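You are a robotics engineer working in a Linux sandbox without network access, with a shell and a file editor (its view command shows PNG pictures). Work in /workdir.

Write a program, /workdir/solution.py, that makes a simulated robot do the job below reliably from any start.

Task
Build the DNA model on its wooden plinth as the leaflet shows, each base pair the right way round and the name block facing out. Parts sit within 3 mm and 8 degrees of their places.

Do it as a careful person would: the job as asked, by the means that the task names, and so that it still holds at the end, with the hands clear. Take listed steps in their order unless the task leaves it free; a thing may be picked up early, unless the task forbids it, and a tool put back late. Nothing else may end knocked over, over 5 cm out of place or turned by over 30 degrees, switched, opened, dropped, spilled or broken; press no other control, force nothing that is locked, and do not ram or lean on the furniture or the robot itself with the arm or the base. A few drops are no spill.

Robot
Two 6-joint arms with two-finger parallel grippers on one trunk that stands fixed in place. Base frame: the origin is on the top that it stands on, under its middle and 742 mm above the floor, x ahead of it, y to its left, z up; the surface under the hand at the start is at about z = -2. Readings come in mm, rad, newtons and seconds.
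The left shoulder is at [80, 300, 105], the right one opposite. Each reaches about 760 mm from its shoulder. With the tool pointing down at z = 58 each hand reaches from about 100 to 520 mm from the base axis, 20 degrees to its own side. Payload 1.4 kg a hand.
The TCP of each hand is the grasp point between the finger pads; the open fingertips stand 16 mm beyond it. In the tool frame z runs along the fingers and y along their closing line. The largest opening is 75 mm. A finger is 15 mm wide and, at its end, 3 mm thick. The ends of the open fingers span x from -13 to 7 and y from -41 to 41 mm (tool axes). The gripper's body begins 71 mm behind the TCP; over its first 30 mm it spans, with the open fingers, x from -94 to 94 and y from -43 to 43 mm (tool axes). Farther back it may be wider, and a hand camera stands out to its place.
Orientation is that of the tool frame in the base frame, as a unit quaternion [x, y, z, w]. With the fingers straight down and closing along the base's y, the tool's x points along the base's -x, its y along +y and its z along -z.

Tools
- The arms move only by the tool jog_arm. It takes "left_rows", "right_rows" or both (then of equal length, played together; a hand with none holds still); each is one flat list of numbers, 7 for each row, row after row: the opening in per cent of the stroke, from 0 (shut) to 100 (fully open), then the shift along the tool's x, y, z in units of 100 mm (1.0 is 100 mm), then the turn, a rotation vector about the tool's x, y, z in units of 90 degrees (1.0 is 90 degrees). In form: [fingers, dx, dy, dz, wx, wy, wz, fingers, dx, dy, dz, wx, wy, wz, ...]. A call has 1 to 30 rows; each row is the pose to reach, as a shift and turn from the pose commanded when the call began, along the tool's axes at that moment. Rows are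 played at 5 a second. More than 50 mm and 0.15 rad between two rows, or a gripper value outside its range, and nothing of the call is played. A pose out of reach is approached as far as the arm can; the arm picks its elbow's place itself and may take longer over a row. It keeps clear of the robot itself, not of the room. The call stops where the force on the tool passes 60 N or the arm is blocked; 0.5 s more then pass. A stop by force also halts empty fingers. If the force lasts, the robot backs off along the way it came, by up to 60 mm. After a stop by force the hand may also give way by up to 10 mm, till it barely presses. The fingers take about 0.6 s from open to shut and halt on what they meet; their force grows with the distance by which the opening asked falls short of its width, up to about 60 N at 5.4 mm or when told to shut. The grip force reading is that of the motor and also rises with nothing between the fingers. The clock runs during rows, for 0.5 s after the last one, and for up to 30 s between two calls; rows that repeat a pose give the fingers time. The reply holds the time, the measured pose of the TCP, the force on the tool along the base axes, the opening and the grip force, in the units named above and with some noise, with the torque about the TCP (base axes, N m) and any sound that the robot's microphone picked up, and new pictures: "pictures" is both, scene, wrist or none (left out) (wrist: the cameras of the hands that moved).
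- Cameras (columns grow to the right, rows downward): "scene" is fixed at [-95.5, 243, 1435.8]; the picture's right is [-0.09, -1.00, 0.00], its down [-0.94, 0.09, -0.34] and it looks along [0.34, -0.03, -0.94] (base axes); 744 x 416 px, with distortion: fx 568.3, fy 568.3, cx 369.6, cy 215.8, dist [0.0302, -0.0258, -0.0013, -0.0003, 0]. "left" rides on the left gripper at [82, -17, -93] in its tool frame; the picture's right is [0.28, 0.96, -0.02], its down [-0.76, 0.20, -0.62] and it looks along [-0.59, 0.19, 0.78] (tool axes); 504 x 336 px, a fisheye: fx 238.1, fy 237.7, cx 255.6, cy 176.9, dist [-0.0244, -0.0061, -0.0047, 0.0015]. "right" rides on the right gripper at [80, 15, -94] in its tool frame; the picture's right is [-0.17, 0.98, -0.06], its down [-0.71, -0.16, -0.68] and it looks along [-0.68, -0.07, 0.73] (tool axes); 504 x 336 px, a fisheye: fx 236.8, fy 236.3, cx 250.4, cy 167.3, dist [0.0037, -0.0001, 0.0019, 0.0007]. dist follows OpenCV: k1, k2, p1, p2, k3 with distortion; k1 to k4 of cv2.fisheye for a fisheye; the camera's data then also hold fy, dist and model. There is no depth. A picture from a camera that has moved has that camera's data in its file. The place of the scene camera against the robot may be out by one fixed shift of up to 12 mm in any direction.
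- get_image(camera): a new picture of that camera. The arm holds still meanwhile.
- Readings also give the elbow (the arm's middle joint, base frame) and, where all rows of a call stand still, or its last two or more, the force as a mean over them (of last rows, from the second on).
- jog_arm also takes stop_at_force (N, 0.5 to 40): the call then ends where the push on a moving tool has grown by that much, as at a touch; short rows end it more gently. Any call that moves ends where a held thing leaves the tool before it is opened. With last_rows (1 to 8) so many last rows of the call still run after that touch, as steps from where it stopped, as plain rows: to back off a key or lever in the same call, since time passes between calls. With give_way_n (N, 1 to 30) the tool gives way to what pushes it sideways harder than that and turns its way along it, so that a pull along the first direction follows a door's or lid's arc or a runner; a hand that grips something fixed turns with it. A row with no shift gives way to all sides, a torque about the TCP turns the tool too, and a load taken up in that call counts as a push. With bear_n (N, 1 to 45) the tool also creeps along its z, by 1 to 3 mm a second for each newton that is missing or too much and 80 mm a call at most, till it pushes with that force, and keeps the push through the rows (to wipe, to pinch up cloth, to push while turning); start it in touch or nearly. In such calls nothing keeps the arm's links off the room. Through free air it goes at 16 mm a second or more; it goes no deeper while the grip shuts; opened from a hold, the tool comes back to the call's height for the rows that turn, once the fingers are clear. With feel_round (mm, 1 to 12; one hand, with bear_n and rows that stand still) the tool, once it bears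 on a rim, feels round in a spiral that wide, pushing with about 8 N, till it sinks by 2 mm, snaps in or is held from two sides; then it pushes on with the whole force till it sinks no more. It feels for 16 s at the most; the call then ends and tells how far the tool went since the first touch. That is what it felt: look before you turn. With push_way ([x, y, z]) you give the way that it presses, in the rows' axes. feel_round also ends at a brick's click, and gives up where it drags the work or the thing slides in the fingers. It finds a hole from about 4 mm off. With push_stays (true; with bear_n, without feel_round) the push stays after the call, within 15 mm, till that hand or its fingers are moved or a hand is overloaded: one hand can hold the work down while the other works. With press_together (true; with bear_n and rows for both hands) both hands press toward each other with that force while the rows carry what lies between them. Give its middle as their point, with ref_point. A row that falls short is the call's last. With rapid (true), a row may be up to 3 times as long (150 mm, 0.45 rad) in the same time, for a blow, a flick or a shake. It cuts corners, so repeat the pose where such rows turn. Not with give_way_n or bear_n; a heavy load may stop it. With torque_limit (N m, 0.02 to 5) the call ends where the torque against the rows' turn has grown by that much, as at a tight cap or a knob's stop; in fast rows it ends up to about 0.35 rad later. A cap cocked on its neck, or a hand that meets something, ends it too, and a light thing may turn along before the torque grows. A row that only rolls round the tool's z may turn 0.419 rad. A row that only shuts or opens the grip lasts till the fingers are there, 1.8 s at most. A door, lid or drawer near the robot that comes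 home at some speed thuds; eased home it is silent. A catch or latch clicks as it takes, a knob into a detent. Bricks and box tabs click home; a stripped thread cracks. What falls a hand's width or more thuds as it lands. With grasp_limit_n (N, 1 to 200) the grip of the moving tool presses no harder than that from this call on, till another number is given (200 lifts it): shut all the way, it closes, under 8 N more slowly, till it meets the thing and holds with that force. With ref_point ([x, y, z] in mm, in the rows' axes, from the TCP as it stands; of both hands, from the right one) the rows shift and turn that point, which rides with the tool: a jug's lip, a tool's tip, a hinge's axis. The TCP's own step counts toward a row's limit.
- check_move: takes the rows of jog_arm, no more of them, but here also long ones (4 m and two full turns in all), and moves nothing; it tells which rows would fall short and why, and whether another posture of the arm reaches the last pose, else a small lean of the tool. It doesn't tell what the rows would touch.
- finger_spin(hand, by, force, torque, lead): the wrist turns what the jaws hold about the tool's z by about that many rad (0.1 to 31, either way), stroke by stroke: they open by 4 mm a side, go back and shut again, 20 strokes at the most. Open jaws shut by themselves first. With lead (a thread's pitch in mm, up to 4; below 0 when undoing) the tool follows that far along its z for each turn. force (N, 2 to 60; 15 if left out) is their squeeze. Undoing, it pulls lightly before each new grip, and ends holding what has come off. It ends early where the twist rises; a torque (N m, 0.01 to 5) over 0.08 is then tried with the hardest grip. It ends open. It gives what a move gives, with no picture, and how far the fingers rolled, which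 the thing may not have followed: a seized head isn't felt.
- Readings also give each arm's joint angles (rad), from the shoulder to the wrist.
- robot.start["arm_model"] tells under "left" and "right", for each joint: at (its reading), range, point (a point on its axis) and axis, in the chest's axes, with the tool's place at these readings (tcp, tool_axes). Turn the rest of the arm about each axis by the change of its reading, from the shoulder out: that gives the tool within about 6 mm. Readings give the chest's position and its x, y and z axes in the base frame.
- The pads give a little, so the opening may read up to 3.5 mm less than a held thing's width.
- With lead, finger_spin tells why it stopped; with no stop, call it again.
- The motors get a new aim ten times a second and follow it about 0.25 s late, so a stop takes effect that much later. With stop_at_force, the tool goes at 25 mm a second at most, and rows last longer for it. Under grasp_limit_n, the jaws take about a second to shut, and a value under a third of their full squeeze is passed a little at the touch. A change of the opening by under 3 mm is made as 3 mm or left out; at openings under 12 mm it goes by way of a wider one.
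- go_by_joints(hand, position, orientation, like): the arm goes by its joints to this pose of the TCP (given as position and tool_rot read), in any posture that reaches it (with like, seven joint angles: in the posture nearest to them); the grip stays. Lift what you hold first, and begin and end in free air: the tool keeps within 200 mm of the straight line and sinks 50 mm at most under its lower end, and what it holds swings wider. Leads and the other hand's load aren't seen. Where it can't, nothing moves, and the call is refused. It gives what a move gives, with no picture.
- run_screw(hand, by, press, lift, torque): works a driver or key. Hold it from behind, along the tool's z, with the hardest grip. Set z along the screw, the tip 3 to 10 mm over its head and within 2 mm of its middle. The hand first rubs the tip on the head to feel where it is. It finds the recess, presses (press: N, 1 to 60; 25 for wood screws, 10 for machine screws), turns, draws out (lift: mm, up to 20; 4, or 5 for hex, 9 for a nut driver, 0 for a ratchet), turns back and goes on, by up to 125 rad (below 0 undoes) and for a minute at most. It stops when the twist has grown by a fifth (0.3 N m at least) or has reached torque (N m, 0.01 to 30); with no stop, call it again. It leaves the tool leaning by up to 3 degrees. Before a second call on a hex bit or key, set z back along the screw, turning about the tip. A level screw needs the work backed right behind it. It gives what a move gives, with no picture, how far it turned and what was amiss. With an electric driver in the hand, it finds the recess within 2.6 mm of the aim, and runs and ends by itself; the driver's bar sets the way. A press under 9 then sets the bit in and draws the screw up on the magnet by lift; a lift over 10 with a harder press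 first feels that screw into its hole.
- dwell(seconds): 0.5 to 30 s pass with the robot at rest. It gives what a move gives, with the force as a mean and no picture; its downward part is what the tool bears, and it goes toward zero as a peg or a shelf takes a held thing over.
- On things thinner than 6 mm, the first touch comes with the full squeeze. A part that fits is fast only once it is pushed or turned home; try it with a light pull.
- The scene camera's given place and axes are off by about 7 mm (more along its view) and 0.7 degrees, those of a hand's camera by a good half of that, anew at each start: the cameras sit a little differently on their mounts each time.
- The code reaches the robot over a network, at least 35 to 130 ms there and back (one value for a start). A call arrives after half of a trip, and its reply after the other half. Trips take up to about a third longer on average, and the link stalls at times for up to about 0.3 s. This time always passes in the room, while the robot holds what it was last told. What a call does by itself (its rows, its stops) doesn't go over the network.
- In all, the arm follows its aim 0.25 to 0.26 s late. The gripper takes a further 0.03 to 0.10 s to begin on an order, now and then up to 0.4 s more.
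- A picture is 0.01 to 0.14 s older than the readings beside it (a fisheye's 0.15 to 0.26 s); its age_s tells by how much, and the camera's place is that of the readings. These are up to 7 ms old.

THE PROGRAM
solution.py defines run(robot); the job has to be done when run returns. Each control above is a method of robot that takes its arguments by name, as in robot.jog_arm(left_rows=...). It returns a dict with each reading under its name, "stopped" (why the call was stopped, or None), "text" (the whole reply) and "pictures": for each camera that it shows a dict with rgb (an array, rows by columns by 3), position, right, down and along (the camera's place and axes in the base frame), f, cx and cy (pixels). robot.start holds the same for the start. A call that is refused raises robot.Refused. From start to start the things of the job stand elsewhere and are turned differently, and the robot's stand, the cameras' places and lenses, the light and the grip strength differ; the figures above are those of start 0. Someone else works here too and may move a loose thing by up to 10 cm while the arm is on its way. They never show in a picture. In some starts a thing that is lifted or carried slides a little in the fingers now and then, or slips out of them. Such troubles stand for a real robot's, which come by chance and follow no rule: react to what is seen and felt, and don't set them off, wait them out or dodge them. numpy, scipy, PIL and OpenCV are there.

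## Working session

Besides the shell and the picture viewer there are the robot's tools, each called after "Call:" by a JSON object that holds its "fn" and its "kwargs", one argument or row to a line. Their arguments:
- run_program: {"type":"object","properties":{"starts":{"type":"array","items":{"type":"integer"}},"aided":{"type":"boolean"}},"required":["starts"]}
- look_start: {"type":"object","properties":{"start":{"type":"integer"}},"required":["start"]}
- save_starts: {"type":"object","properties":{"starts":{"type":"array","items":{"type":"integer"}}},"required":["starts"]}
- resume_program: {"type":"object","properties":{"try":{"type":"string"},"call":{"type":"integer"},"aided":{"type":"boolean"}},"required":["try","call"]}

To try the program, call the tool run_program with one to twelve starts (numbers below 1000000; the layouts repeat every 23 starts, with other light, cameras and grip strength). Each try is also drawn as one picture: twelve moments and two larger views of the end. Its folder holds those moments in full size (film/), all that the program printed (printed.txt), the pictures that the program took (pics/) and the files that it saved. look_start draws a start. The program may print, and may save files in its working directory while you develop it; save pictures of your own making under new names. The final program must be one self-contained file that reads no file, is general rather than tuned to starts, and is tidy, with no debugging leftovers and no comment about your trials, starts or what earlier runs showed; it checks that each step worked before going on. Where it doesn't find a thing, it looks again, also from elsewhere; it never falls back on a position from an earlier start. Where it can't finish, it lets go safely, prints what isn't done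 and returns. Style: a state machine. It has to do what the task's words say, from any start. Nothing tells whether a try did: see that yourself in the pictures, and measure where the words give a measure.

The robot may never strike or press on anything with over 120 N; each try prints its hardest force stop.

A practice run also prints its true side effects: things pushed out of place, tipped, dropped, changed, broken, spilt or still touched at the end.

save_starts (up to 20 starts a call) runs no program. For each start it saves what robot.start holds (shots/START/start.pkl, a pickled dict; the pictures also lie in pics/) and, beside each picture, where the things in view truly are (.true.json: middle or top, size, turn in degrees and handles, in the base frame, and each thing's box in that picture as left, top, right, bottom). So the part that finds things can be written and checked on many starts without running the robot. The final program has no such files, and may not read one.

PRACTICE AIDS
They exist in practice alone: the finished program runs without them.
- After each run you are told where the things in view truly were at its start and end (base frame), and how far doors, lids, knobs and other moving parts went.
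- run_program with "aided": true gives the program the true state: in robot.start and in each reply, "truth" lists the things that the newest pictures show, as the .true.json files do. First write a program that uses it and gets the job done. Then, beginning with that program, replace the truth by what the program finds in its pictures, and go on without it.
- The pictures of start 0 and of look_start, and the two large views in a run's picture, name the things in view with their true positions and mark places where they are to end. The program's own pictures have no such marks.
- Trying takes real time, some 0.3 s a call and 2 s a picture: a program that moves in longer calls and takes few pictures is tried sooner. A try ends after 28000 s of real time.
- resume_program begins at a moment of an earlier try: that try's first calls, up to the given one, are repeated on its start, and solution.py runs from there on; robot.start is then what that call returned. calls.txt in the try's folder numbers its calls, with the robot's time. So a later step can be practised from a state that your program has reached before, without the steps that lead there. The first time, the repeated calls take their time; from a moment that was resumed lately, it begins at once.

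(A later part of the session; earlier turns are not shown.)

```bash
cd /workdir && wc -l src/*.py && ls dev runs | head -120
```

```text
    90 src/a_geometry.py
   154 src/b_solids.py
   114 src/c_kit.py
   240 src/d_view.py
    84 src/f_kinematics.py
   110 src/g_arm.py
   327 src/h_world.py
   310 src/i_look.py
   150 src/j_leaflet.py
   166 src/k_room.py
   299 src/l_plan.py
   202 src/m_skills.py
   496 src/n_machine.py
  2742 total
dev:
P.json
P2.json
P_009_start0.json
P_011_start10.json
P_011_start6.json
blk.py
block.py
cad.py
cams.pkl
cap_test.py
cur.py
drop.py
dry.py
ed.py
fitarm.py
fitarm2.py
fitfinger.py
fitkit.py
fitkit2.py
flip.py
grab.py
guard.py
guard2.py
guard3.py
guard4.py
guard5.py
guardm.py
joints.py
judge.py
keep.sh
kin.py
lib.py
logs.py
mk.sh
mont.py
p1.py
p2.py
p3.py
p4.py
p5.py
p6.py
pic.py
poses0.pkl
probe_body.py
probe_guard.py
probe_guard2.py
probe_head.py
quarter.py
reach.py
rec.py
replay.py
rows_left.pkl
rows_right.pkl
rp.py
show.py
snap.py
snapio.py
stretch.py
surv.py
surv2.py
t.py
t1.py
tr.sh
truths.py
upgrade.py

runs:
002_start1
004_start0
005_start0
006_start0
006_start14
006_start3
006_start6
007_start1
007_start13
007_start17
007_start2
007_start22
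007_start3
007_start5
007_start8
008_start0
009_start0
010_start10
010_start11
010_start12
010_start4
010_start6
010_start7
010_start9
011_start10
011_start6
012_start10
012_start3
012_start4
012_start6
013_start15
013_start6
014_start15
014_start16
014_start18
014_start19
015_start19
015_start20
016_start46
016_start47
016_start48
016_start50
017_start51
017_start53
017_start54
017_start55
017_start57
017_start58
017_start59
017_start60
018_start51
019_start51
```

```bash
cd /workdir && cat src/n_machine.py
```

```text
# ---------------------------------------------------------------------------
# The state machine
# ---------------------------------------------------------------------------


class Builder:
    """Each state is a method that does one thing, checks it and returns the next state."""

    MOST_SETBACKS, MOST_SEARCHES, MOST_MOVES = 10, 14, 90
    PRESSES = (26, 35, 45, 45)

    def __init__(self, robot):
        self.robot, self.body = robot, Body(robot)
        self.world = self.body.world
        self.planner = Planner(self.world)
        self.steps = leaflet_steps(STRAND)
        self.move, self.no_block_at, self.model_in_doubt = None, [], False
        self.setbacks = self.searches = self.moves = self.presses = 0

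    def run(self):
        state = self.survey
        while state:
            try:
                state = state()
            except (Setback, self.robot.Refused) as trouble:
                print("Setback:", trouble)
                self.setbacks += 1
                state = self.recover if self.setbacks <= self.MOST_SETBACKS + 4 else self.finish

    # -- Finding things ------------------------------------------------------

    def survey(self):
        """Both hands look over the table from high up."""
        body, world = self.body, self.world
        for hand in body.hands:
            hand.arm.get_in_step()
        for view in ((35, 300, 200, 16), (-35, 300, 200, 16), (-50, 170, 160, 4), (0, 170, 160, 4),
                     (50, 170, 160, 4)):
            body.perform({hand: [(posture, FULL_GAP) for posture in hand.arm.paced([hand.overview(*view)], 38)]
                          for hand in body.hands}, look=True)
        world.leaflet = find_leaflet(world, body.looks)
        for look in body.looks:
            world.curiosity *= 1 - 0.7 * body.view_merits(look.hand, look.camera()[None], self.cells(), UP, 330)[0]
        self.look_for_block(body.looks)
        return self.choose

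    def cells(self):
        return np.c_[self.world.cells, np.full(len(self.world.cells), self.world.floor)]

    def look_for_block(self, looks):
        world = self.world
        if BLOCK in world.fallen:
            looks, guesses = looks[-1:], fallen_block_guesses(world, looks[-1])
        else:
            guesses = [guess for guess in block_guesses(world, looks, world.floor, 6)
                       if all(np.linalg.norm(guess[0][:2, 3] - place) > 8 for place in self.no_block_at)]
        place = find_block(world, looks, guesses)
        if place is not None:
            block = world.add(BLOCK, place, astray=BLOCK in world.fallen)
            doubt = spread(3, 3) if BLOCK in world.fallen else spread((2.5, 2.5, 0.1), (0.1, 0.1, 3))
            world.belief.forget(block, doubt)

    def missing(self):
        """The kinds of which fewer loose parts are known than the open steps need."""
        wanted = [PLINTH] + [step.kind for step in self.steps if not step.part]
        return [kind for kind in KINDS if len(self.world.loose(kind)) < wanted.count(kind)]

    def search(self):
        """One more look at the table, where a missing part is most likely."""
        self.searches += 1
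        self.world.curiosity *= 1 - 0.7 * self.body.view(self.cells(), UP, self.world.curiosity, 330)
        if BLOCK in self.missing():
            self.look_for_block(self.body.looks[-1 - min(self.searches, 3):])
        return self.choose

    def find_front(self):
        """Finds the name on the block, and takes the block's pose so that it stands upright on the -y side."""
        body, world = self.body, self.world
        block = world.handled = world.loose(BLOCK)[0]
        for _ in range(3):
            normals = np.outer((-1, 1), block.pose()[:3, 1])
            body.view(world.middle_of(block) + 8 * normals, normals, np.array([1, not block.turn_known]), 190)
            side, way = lettering(body.looks[-1], block) if body.sees(block) else (0, None)
            if way is not None:
                back_to_front = (way != 0) == (side > 0)
                # A blank side will do, unless the other one seemed blank too.
                block.turn_known = way != 0 or not (back_to_front and block.turn_known)
                if back_to_front:
                    block.put(block.parent, block.local @ turn(z=np.pi), spread((1, 1, 0.1), (0.1, 0.1, 1)))
                if way < 0:
                    world.turn_over(block, turn(y=np.pi))
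            if way or block not in world.parts:
                break
        if not block.turn_known:
            self.no_block_at.append(block.pose()[:2, 3])
            self.give_up_on(block)
        return self.choose

    def study(self):
        """A closer look at a part of which it is not yet sure how it lies."""
        part = self.world.handled
        part.studies += 1
        self.body.view_anew(part)
        self.confirm(part)
        return self.choose

    def confirm(self, part):
        """Makes sure that a part is where it is believed to be, if need be by looking from elsewhere."""
        for _ in range(2):
            if part in self.world.parts and not self.body.sees(part):
                self.body.view_anew(part)
        if not self.body.sees(part):
            self.give_up_on(part)

    def lose(self, part):
        self.searches = 0
        if part in self.world.parts:
            self.world.lose(part)

    def give_up_on(self, part):
        self.lose(part)
        raise Setback("the %s is not where it was" % part.kind.name)

    # -- Deciding ------------------------------------------------------------

    def choose(self):
        """Decides on the next move toward the first open step of the leaflet."""
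        world, planner, self.move = self.world, self.planner, None
        step = next((step for step in self.steps if not step.part), None)
        if self.setbacks > self.MOST_SETBACKS or self.moves > self.MOST_MOVES:
            return self.finish
        if step is None or self.model_in_doubt:
            return self.inspect
        parts, world.sought = world.loose(step.kind), set(self.missing())
        needed_now = not (parts and world.plinth)
        if world.sought and self.searches < (self.MOST_SEARCHES if needed_now else 3):
            return self.search
        if needed_now:
            print("The %s was not found." % (step.kind if world.plinth else PLINTH).name)
            return self.finish
        if step.kind is BLOCK and not parts[0].turn_known:
            return self.find_front
        for part in filter(world.is_astray, world.parts):
            world.handled = part
            if not part.studies:
                return self.study
            self.move = planner.rescue(part)
            if self.move:
                return self.approach
        parts = [part for part in parts if not world.is_astray(part)]
        if not parts:
            raise Setback("no hand can get at the fallen %s" % step.kind.name)
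        if step.snug and parts[0].parent is world.plinth and parts[0].turn_known:
            return self.bring_thumb
        hemmed = planner.hemmed_in()
        urgent = ([part for part in parts if part.parent is world.plinth]
                  or [part for part in parts if part in hemmed])
        self.move = planner.supply(step, urgent) if urgent else None
        if step.under and step.under.under:
            for part in hemmed:
                self.move = self.move or (planner.clear_away(part) if part.relays < 2 else None)
        self.move = self.move or planner.supply(step, parts)
        for part in parts:
            self.move = self.move or planner.rescue(part)
        if not self.move:
            raise Setback("no hand can bring %s to its place" % step.name)
        world.handled = self.move.part
        return self.approach if world.handled.top_known or world.handled.studies > 3 else self.study

    # -- Taking a part -------------------------------------------------------

    def approach(self):
        """Brings the open jaws down around the part, by sight."""
        body, move = self.body, self.move
        hand, part = move.hand, move.part
        body.make_way_for(hand)
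        self.moves += 1
        hover, low = hand.reach(np.array([shift(*PICK_HOVER * move.way) @ part.pose(), part.pose()]), move.grip)[0]
        if not body.set_out(hand, hover, move.width + JAW_PLAY, look=True, onward=[low]):
            hand.troubles.append(hand.bound_for)
            return self.choose
        for tolerance in (0.0, 2.0, 2.2, 2.5, 3.2):
            if not body.sees(part):
                self.give_up_on(part)
            off = (hand.jaws.pose() @ inverse(move.grip) - part.pose())[:3, 3]
            DEBUG("approach", off)
            short = off @ move.way
            if np.linalg.norm(off - short * move.way) < 1.4 * tolerance and abs(short) < tolerance:
                return self.grasp
            way = [shift(*share * short * move.way) @ part.pose() for share in (0.8, 0.1, 0.0)]
            body.glide(hand, way, move.grip, 6, look=True)
        raise Setback("the jaws do not get around the %s" % part.kind.name)

    def holds(self):
        return abs(self.move.hand.arm.gap + 1 - self.move.width) < 3.5

    def grasp(self):
        """Shuts the jaws, checks the width between them and lifts."""
        move = self.move
        hand, part = move.hand, move.part
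        tips = shift(z=14)
        miss = to_twist(inverse(hand.jaws.pose() @ tips) @ part.pose() @ move.grip @ tips)
        self.body.set_jaws(hand, 0.0)
        if not self.holds():
            raise Setback("the jaws did not shut on the %s" % part.kind.name)
        # The pads centre the part and square it with themselves.
        in_jaws = tips @ from_twist(miss * (1, 0, 1, 0, 1, 0)) @ inverse(move.squared @ tips)
        part.put(hand.jaws, in_jaws @ turn(z=move.twin_turn), spread(0.7, 0.7))
        rescued = move.step is None and move.spot is None
        self.body.rise(hand, PICK_HOVER, move.way, look=rescued)
        if rescued:
            return self.seek_refuge
        return self.carry if part.turn_known else self.find_slot

    def seek_refuge(self):
        """Picks a spot in the open for the held part, to start afresh with it from there."""
        move = self.move
        self.check_load()
        move.step, move.spot, move.way = None, self.planner.refuge(move.hand, move.part), UP
        if move.part.kind is BLOCK:
            # Its name may not have shown where it lay.
            move.part.turn_known = False
        return self.carry

    def find_slot(self):
        """Shows the cap's underside to the other hand's camera, to learn how its slot lies."""
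        hand, cap = self.move.hand, self.move.part
        for _ in range(4):
            self.body.present(hand, cap)
            yaw, match = slot_in(self.body.looks[-1], cap)
            DEBUG("slot", yaw / DEG, match)
            self.body.make_way_for(hand)
            if match > 0.6:
                cap.put(hand.jaws, cap.local @ turn(z=yaw), spread(0.7, 0.7))
                self.move.spot, cap.turn_known = self.move.spot @ turn(z=yaw), True
                return self.carry
        raise Setback("the slot in the cap does not show")

    # -- Putting it in its place ---------------------------------------------

    def goal(self):
        step = self.move.step
        return seat_of(self.world, step) @ shift(z=step.snug * self.world.size) if step else self.move.spot

    def entry(self):
        return self.move.step.entry * self.world.size

    def offset(self):
        """The twist from the goal to the part."""
        off = to_twist(inverse(self.goal()) @ self.move.part.pose())
        off[5] = wrap(off[5], self.move.part.kind.fit_symmetry)
        return off

    def check_load(self):
        if not self.holds():
            raise Setback("the %s has slipped out of the fingers" % self.move.part.kind.name)

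    def model(self):
        return [self.world.plinth] + [step.part for step in self.steps if step.part]

    def sees_seat(self):
        return any(map(self.body.sees, self.model()[-2:]))

    def steer(self, offsets, step, look=False, touching=False):
        """Takes the held part through poses relative to its goal."""
        if touching:
            self.world.jolt(1.0)
        self.body.glide(self.move.hand, [self.goal() @ T for T in offsets], inverse(self.move.part.local),
                        step, look, touching)

    def carry(self):
        """Takes the part over its goal, and checks that both are as expected."""
        body, move = self.body, self.move
        height = self.entry() + SEAT_HOVER if move.step else PICK_HOVER
        for higher in (0, 10, 20):
            posture, lean = move.hand.reach(shift(z=height + higher) @ self.goal(), inverse(move.part.local))
            if lean == np.inf:
                raise Setback("the %s cannot be put down with this grip" % move.part.kind.name)
            body.travel(move.hand, posture, look=True)
            self.check_load()
            if np.linalg.norm((move.part.pose() - self.goal())[:2, 3]) > 12:
                continue
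            if not move.step:
                return self.set_down
            if body.sees(move.part) and self.sees_seat():
                return self.align
        self.model_in_doubt = not self.sees_seat()
        raise Setback("the %s and its place do not show as they should" % move.part.kind.name)

    def set_down(self):
        """Stands the part on the table, to be taken again."""
        body, world, move = self.body, self.world, self.move
        hand, part = move.hand, move.part
        if Room(world, hand).clearance(carried(move.spot[None], part.shape.beads(8) * world.size), 5)[0] < 5:
            raise Setback("the spot for the %s is no longer free" % part.kind.name)
        body.glide(hand, [shift(z=z) @ move.spot for z in (6, 2, -1.5)], inverse(part.local), 5)
        if is_flat(inverse(world.table.pose()) @ move.spot):
            part.relays += 1
            part.put(world.table, shift(*part.pose()[:2, 3]) @ turn(z=yaw_of(part.pose())),
                     spread((1, 1, 0.1), (0.1, 0.1, 1.5)))
            self.let_go()
        else:
            # It settles as it will, and has to be found anew.
            body.set_jaws(hand, move.width + JAW_PLAY)
            self.lose(part)
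            body.rise(hand, 2 * PICK_HOVER, unit(0.2 * UP - hand.jaws.pose()[:3, 2]), look=True)
        return self.choose

    def align(self):
        """Centres the part just above its seat, by sight."""
        tolerance = 0.5 if self.move.part.kind is BLOCK else 0.9
        for gap in (3.5, 2.5, 2.0, 2.0):
            self.steer([shift(z=self.entry() + gap)], 4, look=True)
            self.check_load()
            off = self.offset()
            DEBUG("align", off)
            miss = np.abs(off[[0, 1, 5]] / (1, 1, 1.2 * DEG)).max() if self.body.sees(self.move.part) else np.inf
            if miss < tolerance:
                break
        if miss > 5:
            raise Setback("the %s does not come to hang over its seat" % self.move.part.kind.name)
        return self.insert

    def insert(self):
        """Lowers the part with a light push, and eases it about where it catches."""
        move = self.move
        # Every further attempt comes down a little differently.
        miss = from_twist(self.body.chance.normal(0, spread((0.4, 0.4, 0), (0, 0, 1))) * min(move.attempts, 2))
        move.attempts += 1
        if move.part.kind is CAP:
            # The cap's shadow on its seat would pass for a slide in the fingers.
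            self.world.handled = None
        self.steer([miss @ shift(z=self.entry() + 1), miss @ shift(z=self.entry() - 4)], 1.5)
        catches = 0
        for _ in range(8):
            height = self.offset()[2]
            aim = max(height - 7, -3.0)
            self.steer([shift(z=aim)], 2, look=aim < -2, touching=True)
            DEBUG("insert", aim, self.offset())
            if self.offset()[2] < 1.3 and aim < -2:
                return self.release
            if self.offset()[2] > height - 2:
                catches += 1
                if catches > 2:
                    break
                angles = np.arange(10) * np.pi / 4
                circle = [shift(1.8 * catches * np.cos(a), 1.8 * catches * np.sin(a), aim + 2)
                          @ turn(z=1.5 * catches * DEG * np.sin(1.5 * a)) for a in angles]
                self.steer(circle + [shift(z=aim + 2)], 4, look=True, touching=True)
        if move.step.snug or self.offset()[2] < 0.62 * self.entry():
            # What has entered its seat may drop home; a snug part may have bound, and would lift its seat.
            return self.release
        self.steer([shift(z=self.entry() + 8)], 3, look=True, touching=True)
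        if move.attempts >= 4:
            raise Setback("%s does not go home" % move.step.name)
        return self.align

    def let_go(self):
        self.body.set_jaws(self.move.hand, self.move.width + JAW_PLAY)
        self.body.rise(self.move.hand, PICK_HOVER - 6, look=True)
        self.confirm(self.move.part)

    def sits(self):
        off = self.offset()
        return np.abs(off[:3]).max() < 2.0 and np.linalg.norm(off[3:]) < 5 * DEG

    def release(self):
        """Lets go, and checks from above that the part sits in its place."""
        step, part, plinth = self.move.step, self.move.part, self.world.plinth
        part.put(plinth, inverse(plinth.pose()) @ self.goal(),
                 spread((0.7, 0.7, 0.5 + step.snug / 4), (0.4, 0.4, 1.2)))
        self.let_go()
        DEBUG("released", self.offset(), part.local[:2, 3])
        if step.snug:
            return self.bring_thumb
        if not self.sits():
            self.body.view_anew(part)
            DEBUG("released", self.offset(), "second look")
        if not self.sits():
            raise Setback("%s does not sit right" % step.name)
        return self.tick_off

    def bring_thumb(self):
        """Brings a level hand over the cap, to press it as a thumb would: that cannot buckle the helix."""
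        cap = self.world.loose(CAP)[0]
        move = self.move = self.planner.thumb(self.steps[-1], cap, max(self.PRESSES))
        self.body.make_way_for(move.hand)
        self.body.travel(move.hand, move.hand.reach(self.world.top_of(cap, PICK_HOVER), move.grip)[0], 0.0, look=True)
        return self.press

    def press(self):
        """Presses the cap, harder each time, and sees from the side how far it has gone."""
        body, world, move = self.body, self.world, self.move
        hand, cap = move.hand, move.part
        force = self.PRESSES[min(self.presses, len(self.PRESSES) - 1)] - 4
        body.glide(hand, [world.top_of(cap, 8)], move.grip, 5, look=True)
        body.glide(hand, [world.top_of(cap)], move.grip, 2)
        body.push(hand, (1, 2, 3, 4))
        off = (hand.jaws.pose() @ inverse(move.grip) - world.top_of(cap))[:3, 3]
        DEBUG("thumb on", off, hand.arm.force)
        bears = np.abs(off[:2]).max() < 4 and off[2] > -7
        body.push(hand, np.r_[np.linspace(2, force, 13), force, np.linspace(force, -4, 13)] if bears else (-2, -4))
        world.belief.loosen(cap, spread((0.3, 0.3, 3), 0.3))
        body.glide(hand, [world.top_of(cap, 20)], move.grip, 6, look=True)
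        height = to_twist(inverse(seat_of(world, move.step)) @ cap.pose())[2]
        DEBUG("insert", height)
        self.presses += bears
        last = self.presses >= len(self.PRESSES)
        if not body.sees(cap):
            self.confirm(cap)
            raise Setback("the cap's gap does not show")
        if not bears:
            raise Setback("the finger does not come to lie on the cap")
        if height < (2.6 if last else 1.3):
            return self.tick_off
        if height > move.step.snug + 1.5 and self.presses > 1:
            cap.turn_known, self.presses = False, 0
            raise Setback("the cap's slot does not take the peg")
        return self.finish if last else self.press

    def tick_off(self):
        self.move.step.part, self.move.part.built_in = self.move.part, True
        self.setbacks = self.searches = 0
        return self.choose

    # -- Setbacks and the end ------------------------------------------------

    def recover(self):
        """Gets the hand into free air; what it still holds is stood on the table to start afresh."""
        move, world = self.move, self.world
        if move is None:
            return self.search
        hand, part = move.hand, move.part
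        hand.troubles.append(hand.bound_for)
        if world.load_of(hand) and self.holds():
            self.body.rise(hand, 20, move.way, look=True)
            return self.seek_refuge
        if world.load_of(hand):
            if move.step and np.linalg.norm(self.offset()[:2]) < 4:
                # It slipped out right over its seat, and may have fallen into it.
                return self.release
            self.lose(part)
        self.move = None
        self.body.set_jaws(hand, move.width + JAW_PLAY)
        self.body.rise(hand, PICK_HOVER, move.way, look=True)
        return self.choose

    def inspect(self):
        """Looks at the model from two sides. Steps whose parts have come off it are open again."""
        body, world = self.body, self.world
        world.jolt(3.0 if self.model_in_doubt else 0.5)
        evidence = dict.fromkeys(self.model(), 0.0)
        around = about(2, np.arange(0, 360, 30) * DEG) @ unit(np.array([2, 0, 1]))
        points = np.repeat([world.top_of(part)[:3, 3] for part in evidence], len(around), axis=0)
        weights = np.ones(len(points))
        for _ in range(2):
            weights *= 1 - body.view(points, np.resize(around, points.shape), weights, 280)
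            for part in evidence:
                evidence[part] += body.looks[-1].evidence(part)
        DEBUG("inspect", np.round(list(evidence.values())).astype(int).tolist())
        self.model_in_doubt = max(evidence.values()) <= 0
        if self.model_in_doubt:
            raise Setback("the plinth is not where it was")
        for step in [step for step in reversed(self.steps) if step.part]:
            if evidence[step.part] > -10:
                break
            world.lose(step.part)
            step.part, self.presses = None, 0
        return self.finish if self.steps[-1].part else self.choose

    def faults(self):
        """What is not as the leaflet shows it."""
        for step in self.steps:
            if not step.part:
                yield "%s is not in" % step.name
                continue
            off = to_twist(inverse(sized(step.place, self.world.size)) @ step.part.local)
            mm, degrees = np.linalg.norm(off[:3]), np.linalg.norm(off[3:]) / DEG
            DEBUG("final", step.name, off) if mm > 1.5 or degrees > 3 else 0
            if mm > 3 or degrees > 8:
                yield "%s sits %.1f mm and %.0f degrees off" % (step.name, mm, degrees)

    def finish(self):
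        """Puts down what is still held, takes the hands clear and tells what is not done."""
        try:
            for hand in filter(self.world.load_of, self.body.hands):
                self.body.put_down_here(hand)
            self.body.make_way_for(None)
        except (Setback, self.robot.Refused) as trouble:
            print("The hands stay where they are:", trouble)
        faults = list(self.faults())
        print("Not done: %s." % "; ".join(faults) if faults else "The model is built.")


def run(robot):
    Builder(robot).run()
```

```bash
cd /workdir && cat src/i_look.py
```

```text
# ---------------------------------------------------------------------------
# Bringing the belief up to date with a picture
# ---------------------------------------------------------------------------


class Look:
    """Fits what is known to one picture, finds what is new in it and drops what has gone."""

    FARTHEST = 520.0

    def __init__(self, world, hand, data):
        self.world, self.hand, self.belief = world, hand, world.belief
        self.picture = Picture(data)
        hand.white = self.picture.balance(hand.camera.pose(), hand.white)
        self.masks = colour_masks(self.picture.rgb)
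        self.fits, self.misfits = {}, {}
        for finger in hand.fingers:
            if finger.sightings < 8 and hand.arm.gap > 30:
                self.track(finger)
        self.track_parts(3.0)
        if self.is_bewildered():
            self.belief.loosen(hand.jaws, 5 * hand.WOBBLE)
            self.track_parts(12.0)
        self.discover(PLINTH)
        if world.sought:
            self.discount_known_colours()
        for kind in KINDS[1:]:
            self.discover(kind)
        self.track_parts(8.0)
        for part in [part for part in self.misfits if part in world.parts and self.is_gone(part)]:
            world.lose(part)
        for part in world.parts:
            if part in self.fits and part.parent is world.table and not part.top_known:
                self.find_top(part)
        self.read, self.seen_scene = hand.arm.read, self.scene()[1]

    def camera(self):
        """Where the picture was taken from, by all that is known now."""
        return self.hand.chain(self.read)[0] @ self.hand.camera.local

    def sample(self, places):
        """How well each of a grid of places is seen past the known bodies, and its colour."""
        free = self.picture.materials(self.seen_scene, 4) == TABLE
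        free = cv2.erode(free.astype(np.float32), np.ones((3, 3), np.uint8))
        seen = apply(inverse(self.camera()), places).astype(np.float32)
        pixels = self.picture.pixels(seen).astype(np.float32)
        weight = cv2.remap(free, pixels / 4 - 0.5, None, cv2.INTER_NEAREST)
        return weight * np.minimum(1.0, 400 / np.linalg.norm(seen, axis=-1)) ** 2, self.picture.sample(pixels)

    def size_of(self, body):
        return 1.0 if body in self.hand.fingers else self.world.size

    def scene(self):
        """The bodies that may show, and their entries for tracing."""
        back = inverse(self.hand.camera.pose())
        bodies = self.hand.fingers + self.world.parts
        return bodies, [(body.shape, back @ body.pose(), self.size_of(body)) for body in bodies]

    def expect(self, body, size, local=np.eye(4)):
        """The pose in the camera at which a model of that size covers the body, and its Jacobian."""
        place = body.pose() @ local
        T = inverse(self.hand.camera.pose()) @ place
        jacobian = adjoint(inverse(place)) @ (body.jacobian() - self.hand.camera.jacobian())
        if body not in self.hand.fingers:
            T[:3, 3] *= size / self.world.size
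            jacobian[:3] *= size / self.world.size
            jacobian[:3, self.world.scale.slot[0]] = -T[:3, 3] @ T[:3, :3] / self.world.size
        return T, jacobian

    def doubt(self, body, local=np.eye(4)):
        T, jacobian = self.expect(body, self.size_of(body), local)
        return T, jacobian @ self.belief.covariance @ jacobian.T

    def blur(self, T, covariance):
        """By how many pixels a body's expected place in the picture may be off."""
        sight = unit(T[:3, 3] @ T[:3, :3])
        across = np.trace(covariance[:3, :3]) - sight @ covariance[:3, :3] @ sight
        mm = np.sqrt(across / 2 + 600 * np.trace(covariance[3:, 3:]))
        return mm * self.picture.focal[0] / np.linalg.norm(T[:3, 3])

    def take(self, body, fit):
        self.belief.absorb(lambda: self.expect(body, fit.size), fit.pose, fit.information, fit.pull)
        self.fits[body] = fit
        body.sightings += 1

    def track(self, body):
        T, covariance = self.doubt(body)
        bodies, scene = self.scene()
        setting = self.picture, scene, bodies.index(body), self.hand.camera.pose()[2, :3]
        fit = Fit(*setting, covariance, hunt=self.blur(T, covariance) > 2.0)
        least = 0.45 if body.shape is BLOCK.shape or body is self.world.load_of(self.hand) else 0.58
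        if body is self.world.handled:
            leeway = self.world.leeway(body, 3, 5)
            slid = Fit(*setting, covariance + leeway, hunt=True)
            if slid.quality > max(fit.quality + 0.08, least):
                DEBUG("slid", body.kind.name, fit.quality, slid.quality, to_twist(inverse(T) @ slid.pose))
                self.belief.widen(body, leeway)
                fit, covariance = slid, covariance + leeway
        drift = to_twist(inverse(T) @ fit.pose)
        if fit.quality >= least and drift @ np.linalg.solve(covariance, drift) < 40:
            self.take(body, fit)
        else:
            self.misfits[body] = fit

    def track_parts(self, most_blur):
        eye = self.hand.camera.pose()[:3, 3]
        for part in sorted(self.world.parts, key=lambda p: np.linalg.norm(p.pose()[:3, 3] - eye)):
            T, covariance = self.doubt(part)
            if (part not in self.fits and part.parent is not self.world.other(self.hand).jaws
                    and np.linalg.norm(T[:3, 3]) < self.FARTHEST
                    and self.picture.inside(self.picture.pixels(T[:3, 3]), -20)
                    and (part is self.world.handled or self.blur(T, covariance) < most_blur)):
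                self.track(part)

    def evidence(self, part):
        """How much of the picture speaks for the part being where it is believed, less what speaks against."""
        fit = self.fits.get(part) or self.misfits.get(part)
        return (fit.quality - 0.45) * fit.count if fit else 0.0

    def is_bewildered(self):
        """Whether so little fits that it is the hand which is not where it is believed to be."""
        fitting, unfitting = (sum(fit.count for body, fit in fits.items() if body.parent is not self.hand.jaws)
                              for fits in (self.fits, self.misfits))
        return unfitting > 100 + 2 * fitting

    def backdrop(self, kind=None):
        """The scene's entries that can be relied on while looking for a part of this kind."""
        def is_sure(body):
            if kind is PLINTH and body.parent is self.world.plinth:
                body = body.parent
            return body in self.fits or body.parent is not self.world.table

        return [entry for body, entry in zip(*self.scene()) if is_sure(body)]

    def shown(self, part, points):
        """The pixels of points of a part, and whether the part should show there."""
        bodies, scene = self.scene()
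        seen = apply(scene[bodies.index(part)][1], points * self.world.size)
        pixels = self.picture.pixels(seen)
        return pixels, self.picture.inside(pixels) & (trace(scene, unit(seen))[1] == bodies.index(part))

    def is_gone(self, part):
        """Whether bare table shows where a loose part should be."""
        if part in self.fits or part.parent is not self.world.table or part.kind is PLINTH:
            return False
        if part.kind is BLOCK:
            return self.misfits[part].count > 110 and self.misfits[part].quality < 0.3
        pixels, shown = self.shown(part, part.shape.spots)
        column, row = pixels[shown].round().astype(int).T
        return shown.mean() > 0.5 and self.masks[TABLE][row, column].mean() > 0.65

    def find_top(self, pair):
        """Tells a pair's top, where that shows plainly, by the white letter on its shorter base."""
        eye = apply(inverse(pair.pose()), self.hand.camera.pose()[:3, 3])
        patch = np.mgrid[-33:-20, -6:7, 0:1].reshape(3, -1).T + UP * PAIR_HEIGHT * (eye[2] > 0)
        pixels, shown = self.shown(pair, patch)
        contrast = self.picture.sample(pixels[None])[0, :, 0 if pair.kind is PAIR_GC else 2].std()
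        lettered, blank = contrast > 0.12, contrast < 0.06 and np.linalg.norm(eye) < 340
        if shown.all() and abs(unit(eye)[2]) > 0.45 and (lettered or blank):
            pair.top_known = True
            if lettered != (eye[2] > 0):
                DEBUG("face down", contrast, eye)
                self.world.turn_over(pair, turn(x=np.pi))

    def discount_known_colours(self):
        """Makes a colour count for little wherever a known body would show it."""
        painted = PAINT[self.picture.materials(self.backdrop(), 3)].astype(np.float32)
        for material, mask in colour_masks(cv2.resize(painted, tuple(self.picture.size))).items():
            if material != TABLE:
                known = cv2.dilate(mask.astype(np.uint8), np.ones((5, 5), np.uint8))
                self.masks[material] = self.masks[material] * (1 - 0.7 * known)

    def agreement(self, shape, places, swell=1.0):
        """For each pose, the share of the shape's spots that the picture shows in their colour."""
        spots = (shape.spots + (swell - 1) * (shape.spots - shape.spots.mean(0))) * self.world.size
        pixels = self.picture.pixels(apply(inverse(self.hand.camera.pose()) @ places, spots))
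        column, row = pixels.round().astype(int).clip(0, self.picture.size - 1).transpose(2, 0, 1)
        framed = self.picture.inside(pixels, 0)
        shares = [np.where(framed, self.masks[material][row, column], 0.3)[:, shape.spot_materials == material].mean(1)
                  for material in np.unique(shape.spot_materials)]
        return np.mean(shares, axis=0)

    def patches(self, kind, level):
        """For each patch of colour that no known body explains: which point of a part it would be, and its ray."""
        for material, anchor, least_area, most_area in kind.patches:
            mask = cv2.morphologyEx(self.masks[material].astype(np.uint8), cv2.MORPH_OPEN,
                                    np.ones((3, 3), np.uint8))
            count, numbers, stats, middles = cv2.connectedComponentsWithStats(mask)
            for number in 1 + np.argsort(-stats[1:, cv2.CC_STAT_AREA]):
                camera, size = self.hand.camera.pose(), self.world.size
                ray = camera[:3, :3] @ self.picture.rays(middles[number])
                far = (level + anchor[2] * size - camera[2, 3]) / ray[2]
                area = stats[number, cv2.CC_STAT_AREA] * (far / self.picture.focal[0]) ** 2
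                place = (camera[:3, 3] + far * ray)[:2]
                if not (0 < far < self.FARTHEST and ray[2] < -0.3 and least_area < area < most_area
                        and self.world.is_open([place])[0]
                        and (level < self.world.floor + PLINTH_TOP or np.linalg.norm(place - self.world.peak()[:2]) < 90)):
                    continue
                pixels = np.argwhere(numbers == number)[:, ::-1]
                behind = trace(self.backdrop(kind), self.picture.rays(pixels[::1 + len(pixels) // 40]))[3]
                if np.mean(behind == material if self.may_be_astray(kind) else behind != TABLE) <= 0.4:
                    yield np.multiply(anchor, size), ray

    def may_be_astray(self, kind):
        return kind in self.world.sought and kind is not PLINTH

    def resting(self, kind, turns, anchor, ray, levels):
        """The poses of a part that is turned so, rests on these levels and has its anchor on the ray."""
        eye, beads = self.hand.camera.pose()[:3, 3], kind.shape.beads(6) * self.world.size
        heights = levels - (turns[:, 2] @ (beads[:, :3] - anchor).T - beads[:, 3]).min(1)
        return poses(turns, eye + np.outer((heights - eye[2]) / ray[2], ray) - turns @ anchor)

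    def fit_standing(self, kind, anchor, ray):
        options = self.resting(kind, about(2, np.arange(0, 360, 4) * DEG), anchor, ray, self.world.floor)
        shares = self.agreement(kind.shape, options)
        if shares.max() <= 0.4:
            return None
        guess = options[sum(np.roll(shares, k) for k in range(-2, 3)).argmax()]
        return self.fit_plinth(guess) if kind is PLINTH else self.fit_new(kind, guess, 3, 0.1 if kind is CAP else 4)

    def fit_tumbled(self, kind, anchor, ray, level):
        """Tries a part in all attitudes: first its colours, for each roll about its length, then its edges."""
        chance, guesses = np.random.default_rng(0), []
        for roll in np.arange(-45, 91 if kind in PAIRS else 271, 45) * DEG:
            tries = chance.normal((0, 0, roll, 0), (9, 0.45, 0.2, 14), (1500, 4))
            for reach in (1.0, 0.6, 0.3, 0.0):
                turns = about(2, tries[:, 0]) @ about(1, tries[:, 1]) @ about(0, tries[:, 2])
                options = self.resting(kind, turns, anchor, ray, level + np.abs(tries[:, 3]))
                options[:, :3, 3] += chance.normal(0, 1.5, (len(tries), 3))
                shares = self.agreement(kind.shape, options) - 0.4 * self.agreement(kind.shape, options, 1.3)
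                tries = np.repeat(tries[np.argsort(-shares)[:12]], 25, axis=0)
                tries += reach * chance.normal(0, (0.06, 0.12, 0.15, 5), tries.shape)
            guesses.append((shares.max(), options[shares.argmax()]))
        guesses = sorted(guesses, key=lambda guess: -guess[0])[:4]
        return max((self.fit_freely(kind, guess) for share, guess in guesses if share > 0.35),
                   key=Fit.merit, default=None)

    def fit_freely(self, kind, guess):
        camera, scene, fits = self.hand.camera.pose(), self.backdrop(kind), []
        T = inverse(camera) @ guess
        for leeway in (1.0, 0.5):
            sight = np.r_[unit(T[:3, 3] @ T[:3, :3]), 0, 0, 0]
            loose = leeway ** 2 * (np.diag(spread(2, (12, 5, 5)) ** 2) + np.outer(sight, sight) * 8 ** 2)
            fits.append(Fit(self.picture, scene + [(kind.shape, T, self.world.size)], len(scene),
                            camera[2, :3], loose, hunt=True))
            T = fits[-1].pose
        return max(fits, key=Fit.merit)

    def fit_new(self, kind, guess, mm, degrees):
        T, covariance = self.doubt(self.world.table, inverse(self.world.table.pose()) @ guess)
        sight = unit(T[:3, 3] @ T[:3, :3])
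        loose = np.diag(spread((mm, mm, 0.3), (0.2, 0.2, degrees)) ** 2)
        loose[3:5, 3:5] += covariance[3:5, 3:5]
        loose[:3, :3] += np.outer(sight, sight) * covariance[2, 2] / sight[2] ** 2
        riders = [part for part in self.world.parts if kind is PLINTH and part.parent is self.world.plinth]
        scene = self.backdrop(kind) + [(part.shape, T @ part.local, self.world.size) for part in riders]
        return Fit(self.picture, scene + [(kind.shape, T, self.world.size)], len(scene),
                   self.hand.camera.pose()[2, :3], loose, hunt=True)

    def fit_plinth(self, guess):
        """Finds the square slab, then its quarter turn; None where the picture does not tell that."""
        for leeway in ((14, 8), (1, 1)):
            fits = [self.fit_new(PLINTH, guess @ turn(z=k * np.pi / 2), *leeway) for k in range(4)]
            slab = self.hand.camera.pose() @ max(fits, key=lambda fit: fit.quality).pose
            guess = shift(*slab[:3, 3]) @ turn(z=yaw_of(slab))
        fits = [fit for fit in fits if fit.merit() > max(map(Fit.merit, fits)) - 20]
        if self.world.plinth:
            believed = self.doubt(self.world.plinth)[0]
            return min(fits, key=lambda fit: abs(yaw_of(inverse(believed) @ fit.pose)))
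        return fits[0] if len(fits) == 1 else None

    def discover(self, kind):
        """Finds parts that stand on the table; one that is missed may also lie tumbled, even on the model."""
        floor, top = self.world.floor, self.world.peak()[2] - RISE
        for level in (floor, top) if self.may_be_astray(kind) and top > floor else (floor,):
            for anchor, ray in self.patches(kind, level):
                fit = self.fit_standing(kind, anchor, ray)
                if fit and (fit.quality < 0.8 or fit.count < (120 if kind is PLINTH else 20)):
                    fit = None
                tumbled = self.may_be_astray(kind) and self.fit_tumbled(kind, anchor, ray, level)
                if tumbled and tumbled.count > 50 and tumbled.quality > (fit.quality + 0.06 if fit else 0.75):
                    self.admit(kind, tumbled, astray=True)
                elif fit:
                    self.admit(kind, fit)

    def admit(self, kind, fit, astray=False):
        """Takes a fit for the known part that it matches, or else for a new one."""
        options = []
        for part in self.world.loose(kind):
            T, jacobian = self.expect(part, fit.size)
            yaw = yaw_of(inverse(T) @ fit.pose)
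            turned = fit.turned(wrap(yaw, kind.symmetry) - yaw)
            drift = to_twist(inverse(T) @ turned.pose)
            covariance = jacobian @ self.belief.covariance @ jacobian.T + turned.covariance
            options.append((drift @ np.linalg.solve(covariance, drift), np.linalg.norm(drift[:3]),
                            part, turned))
        if options and min(options, key=lambda o: o[0])[0] < 40:
            _, _, part, turned = min(options, key=lambda o: o[0])
            if part not in self.fits:
                self.take(part, turned)
            return
        for _, distance, part, _ in options:
            if distance < 25:
                if part in self.fits:
                    return
                if kind is not PLINTH:
                    self.world.lose(part)
        self.take(self.world.add(kind, self.hand.camera.pose() @ fit.pose, astray), fit)
```

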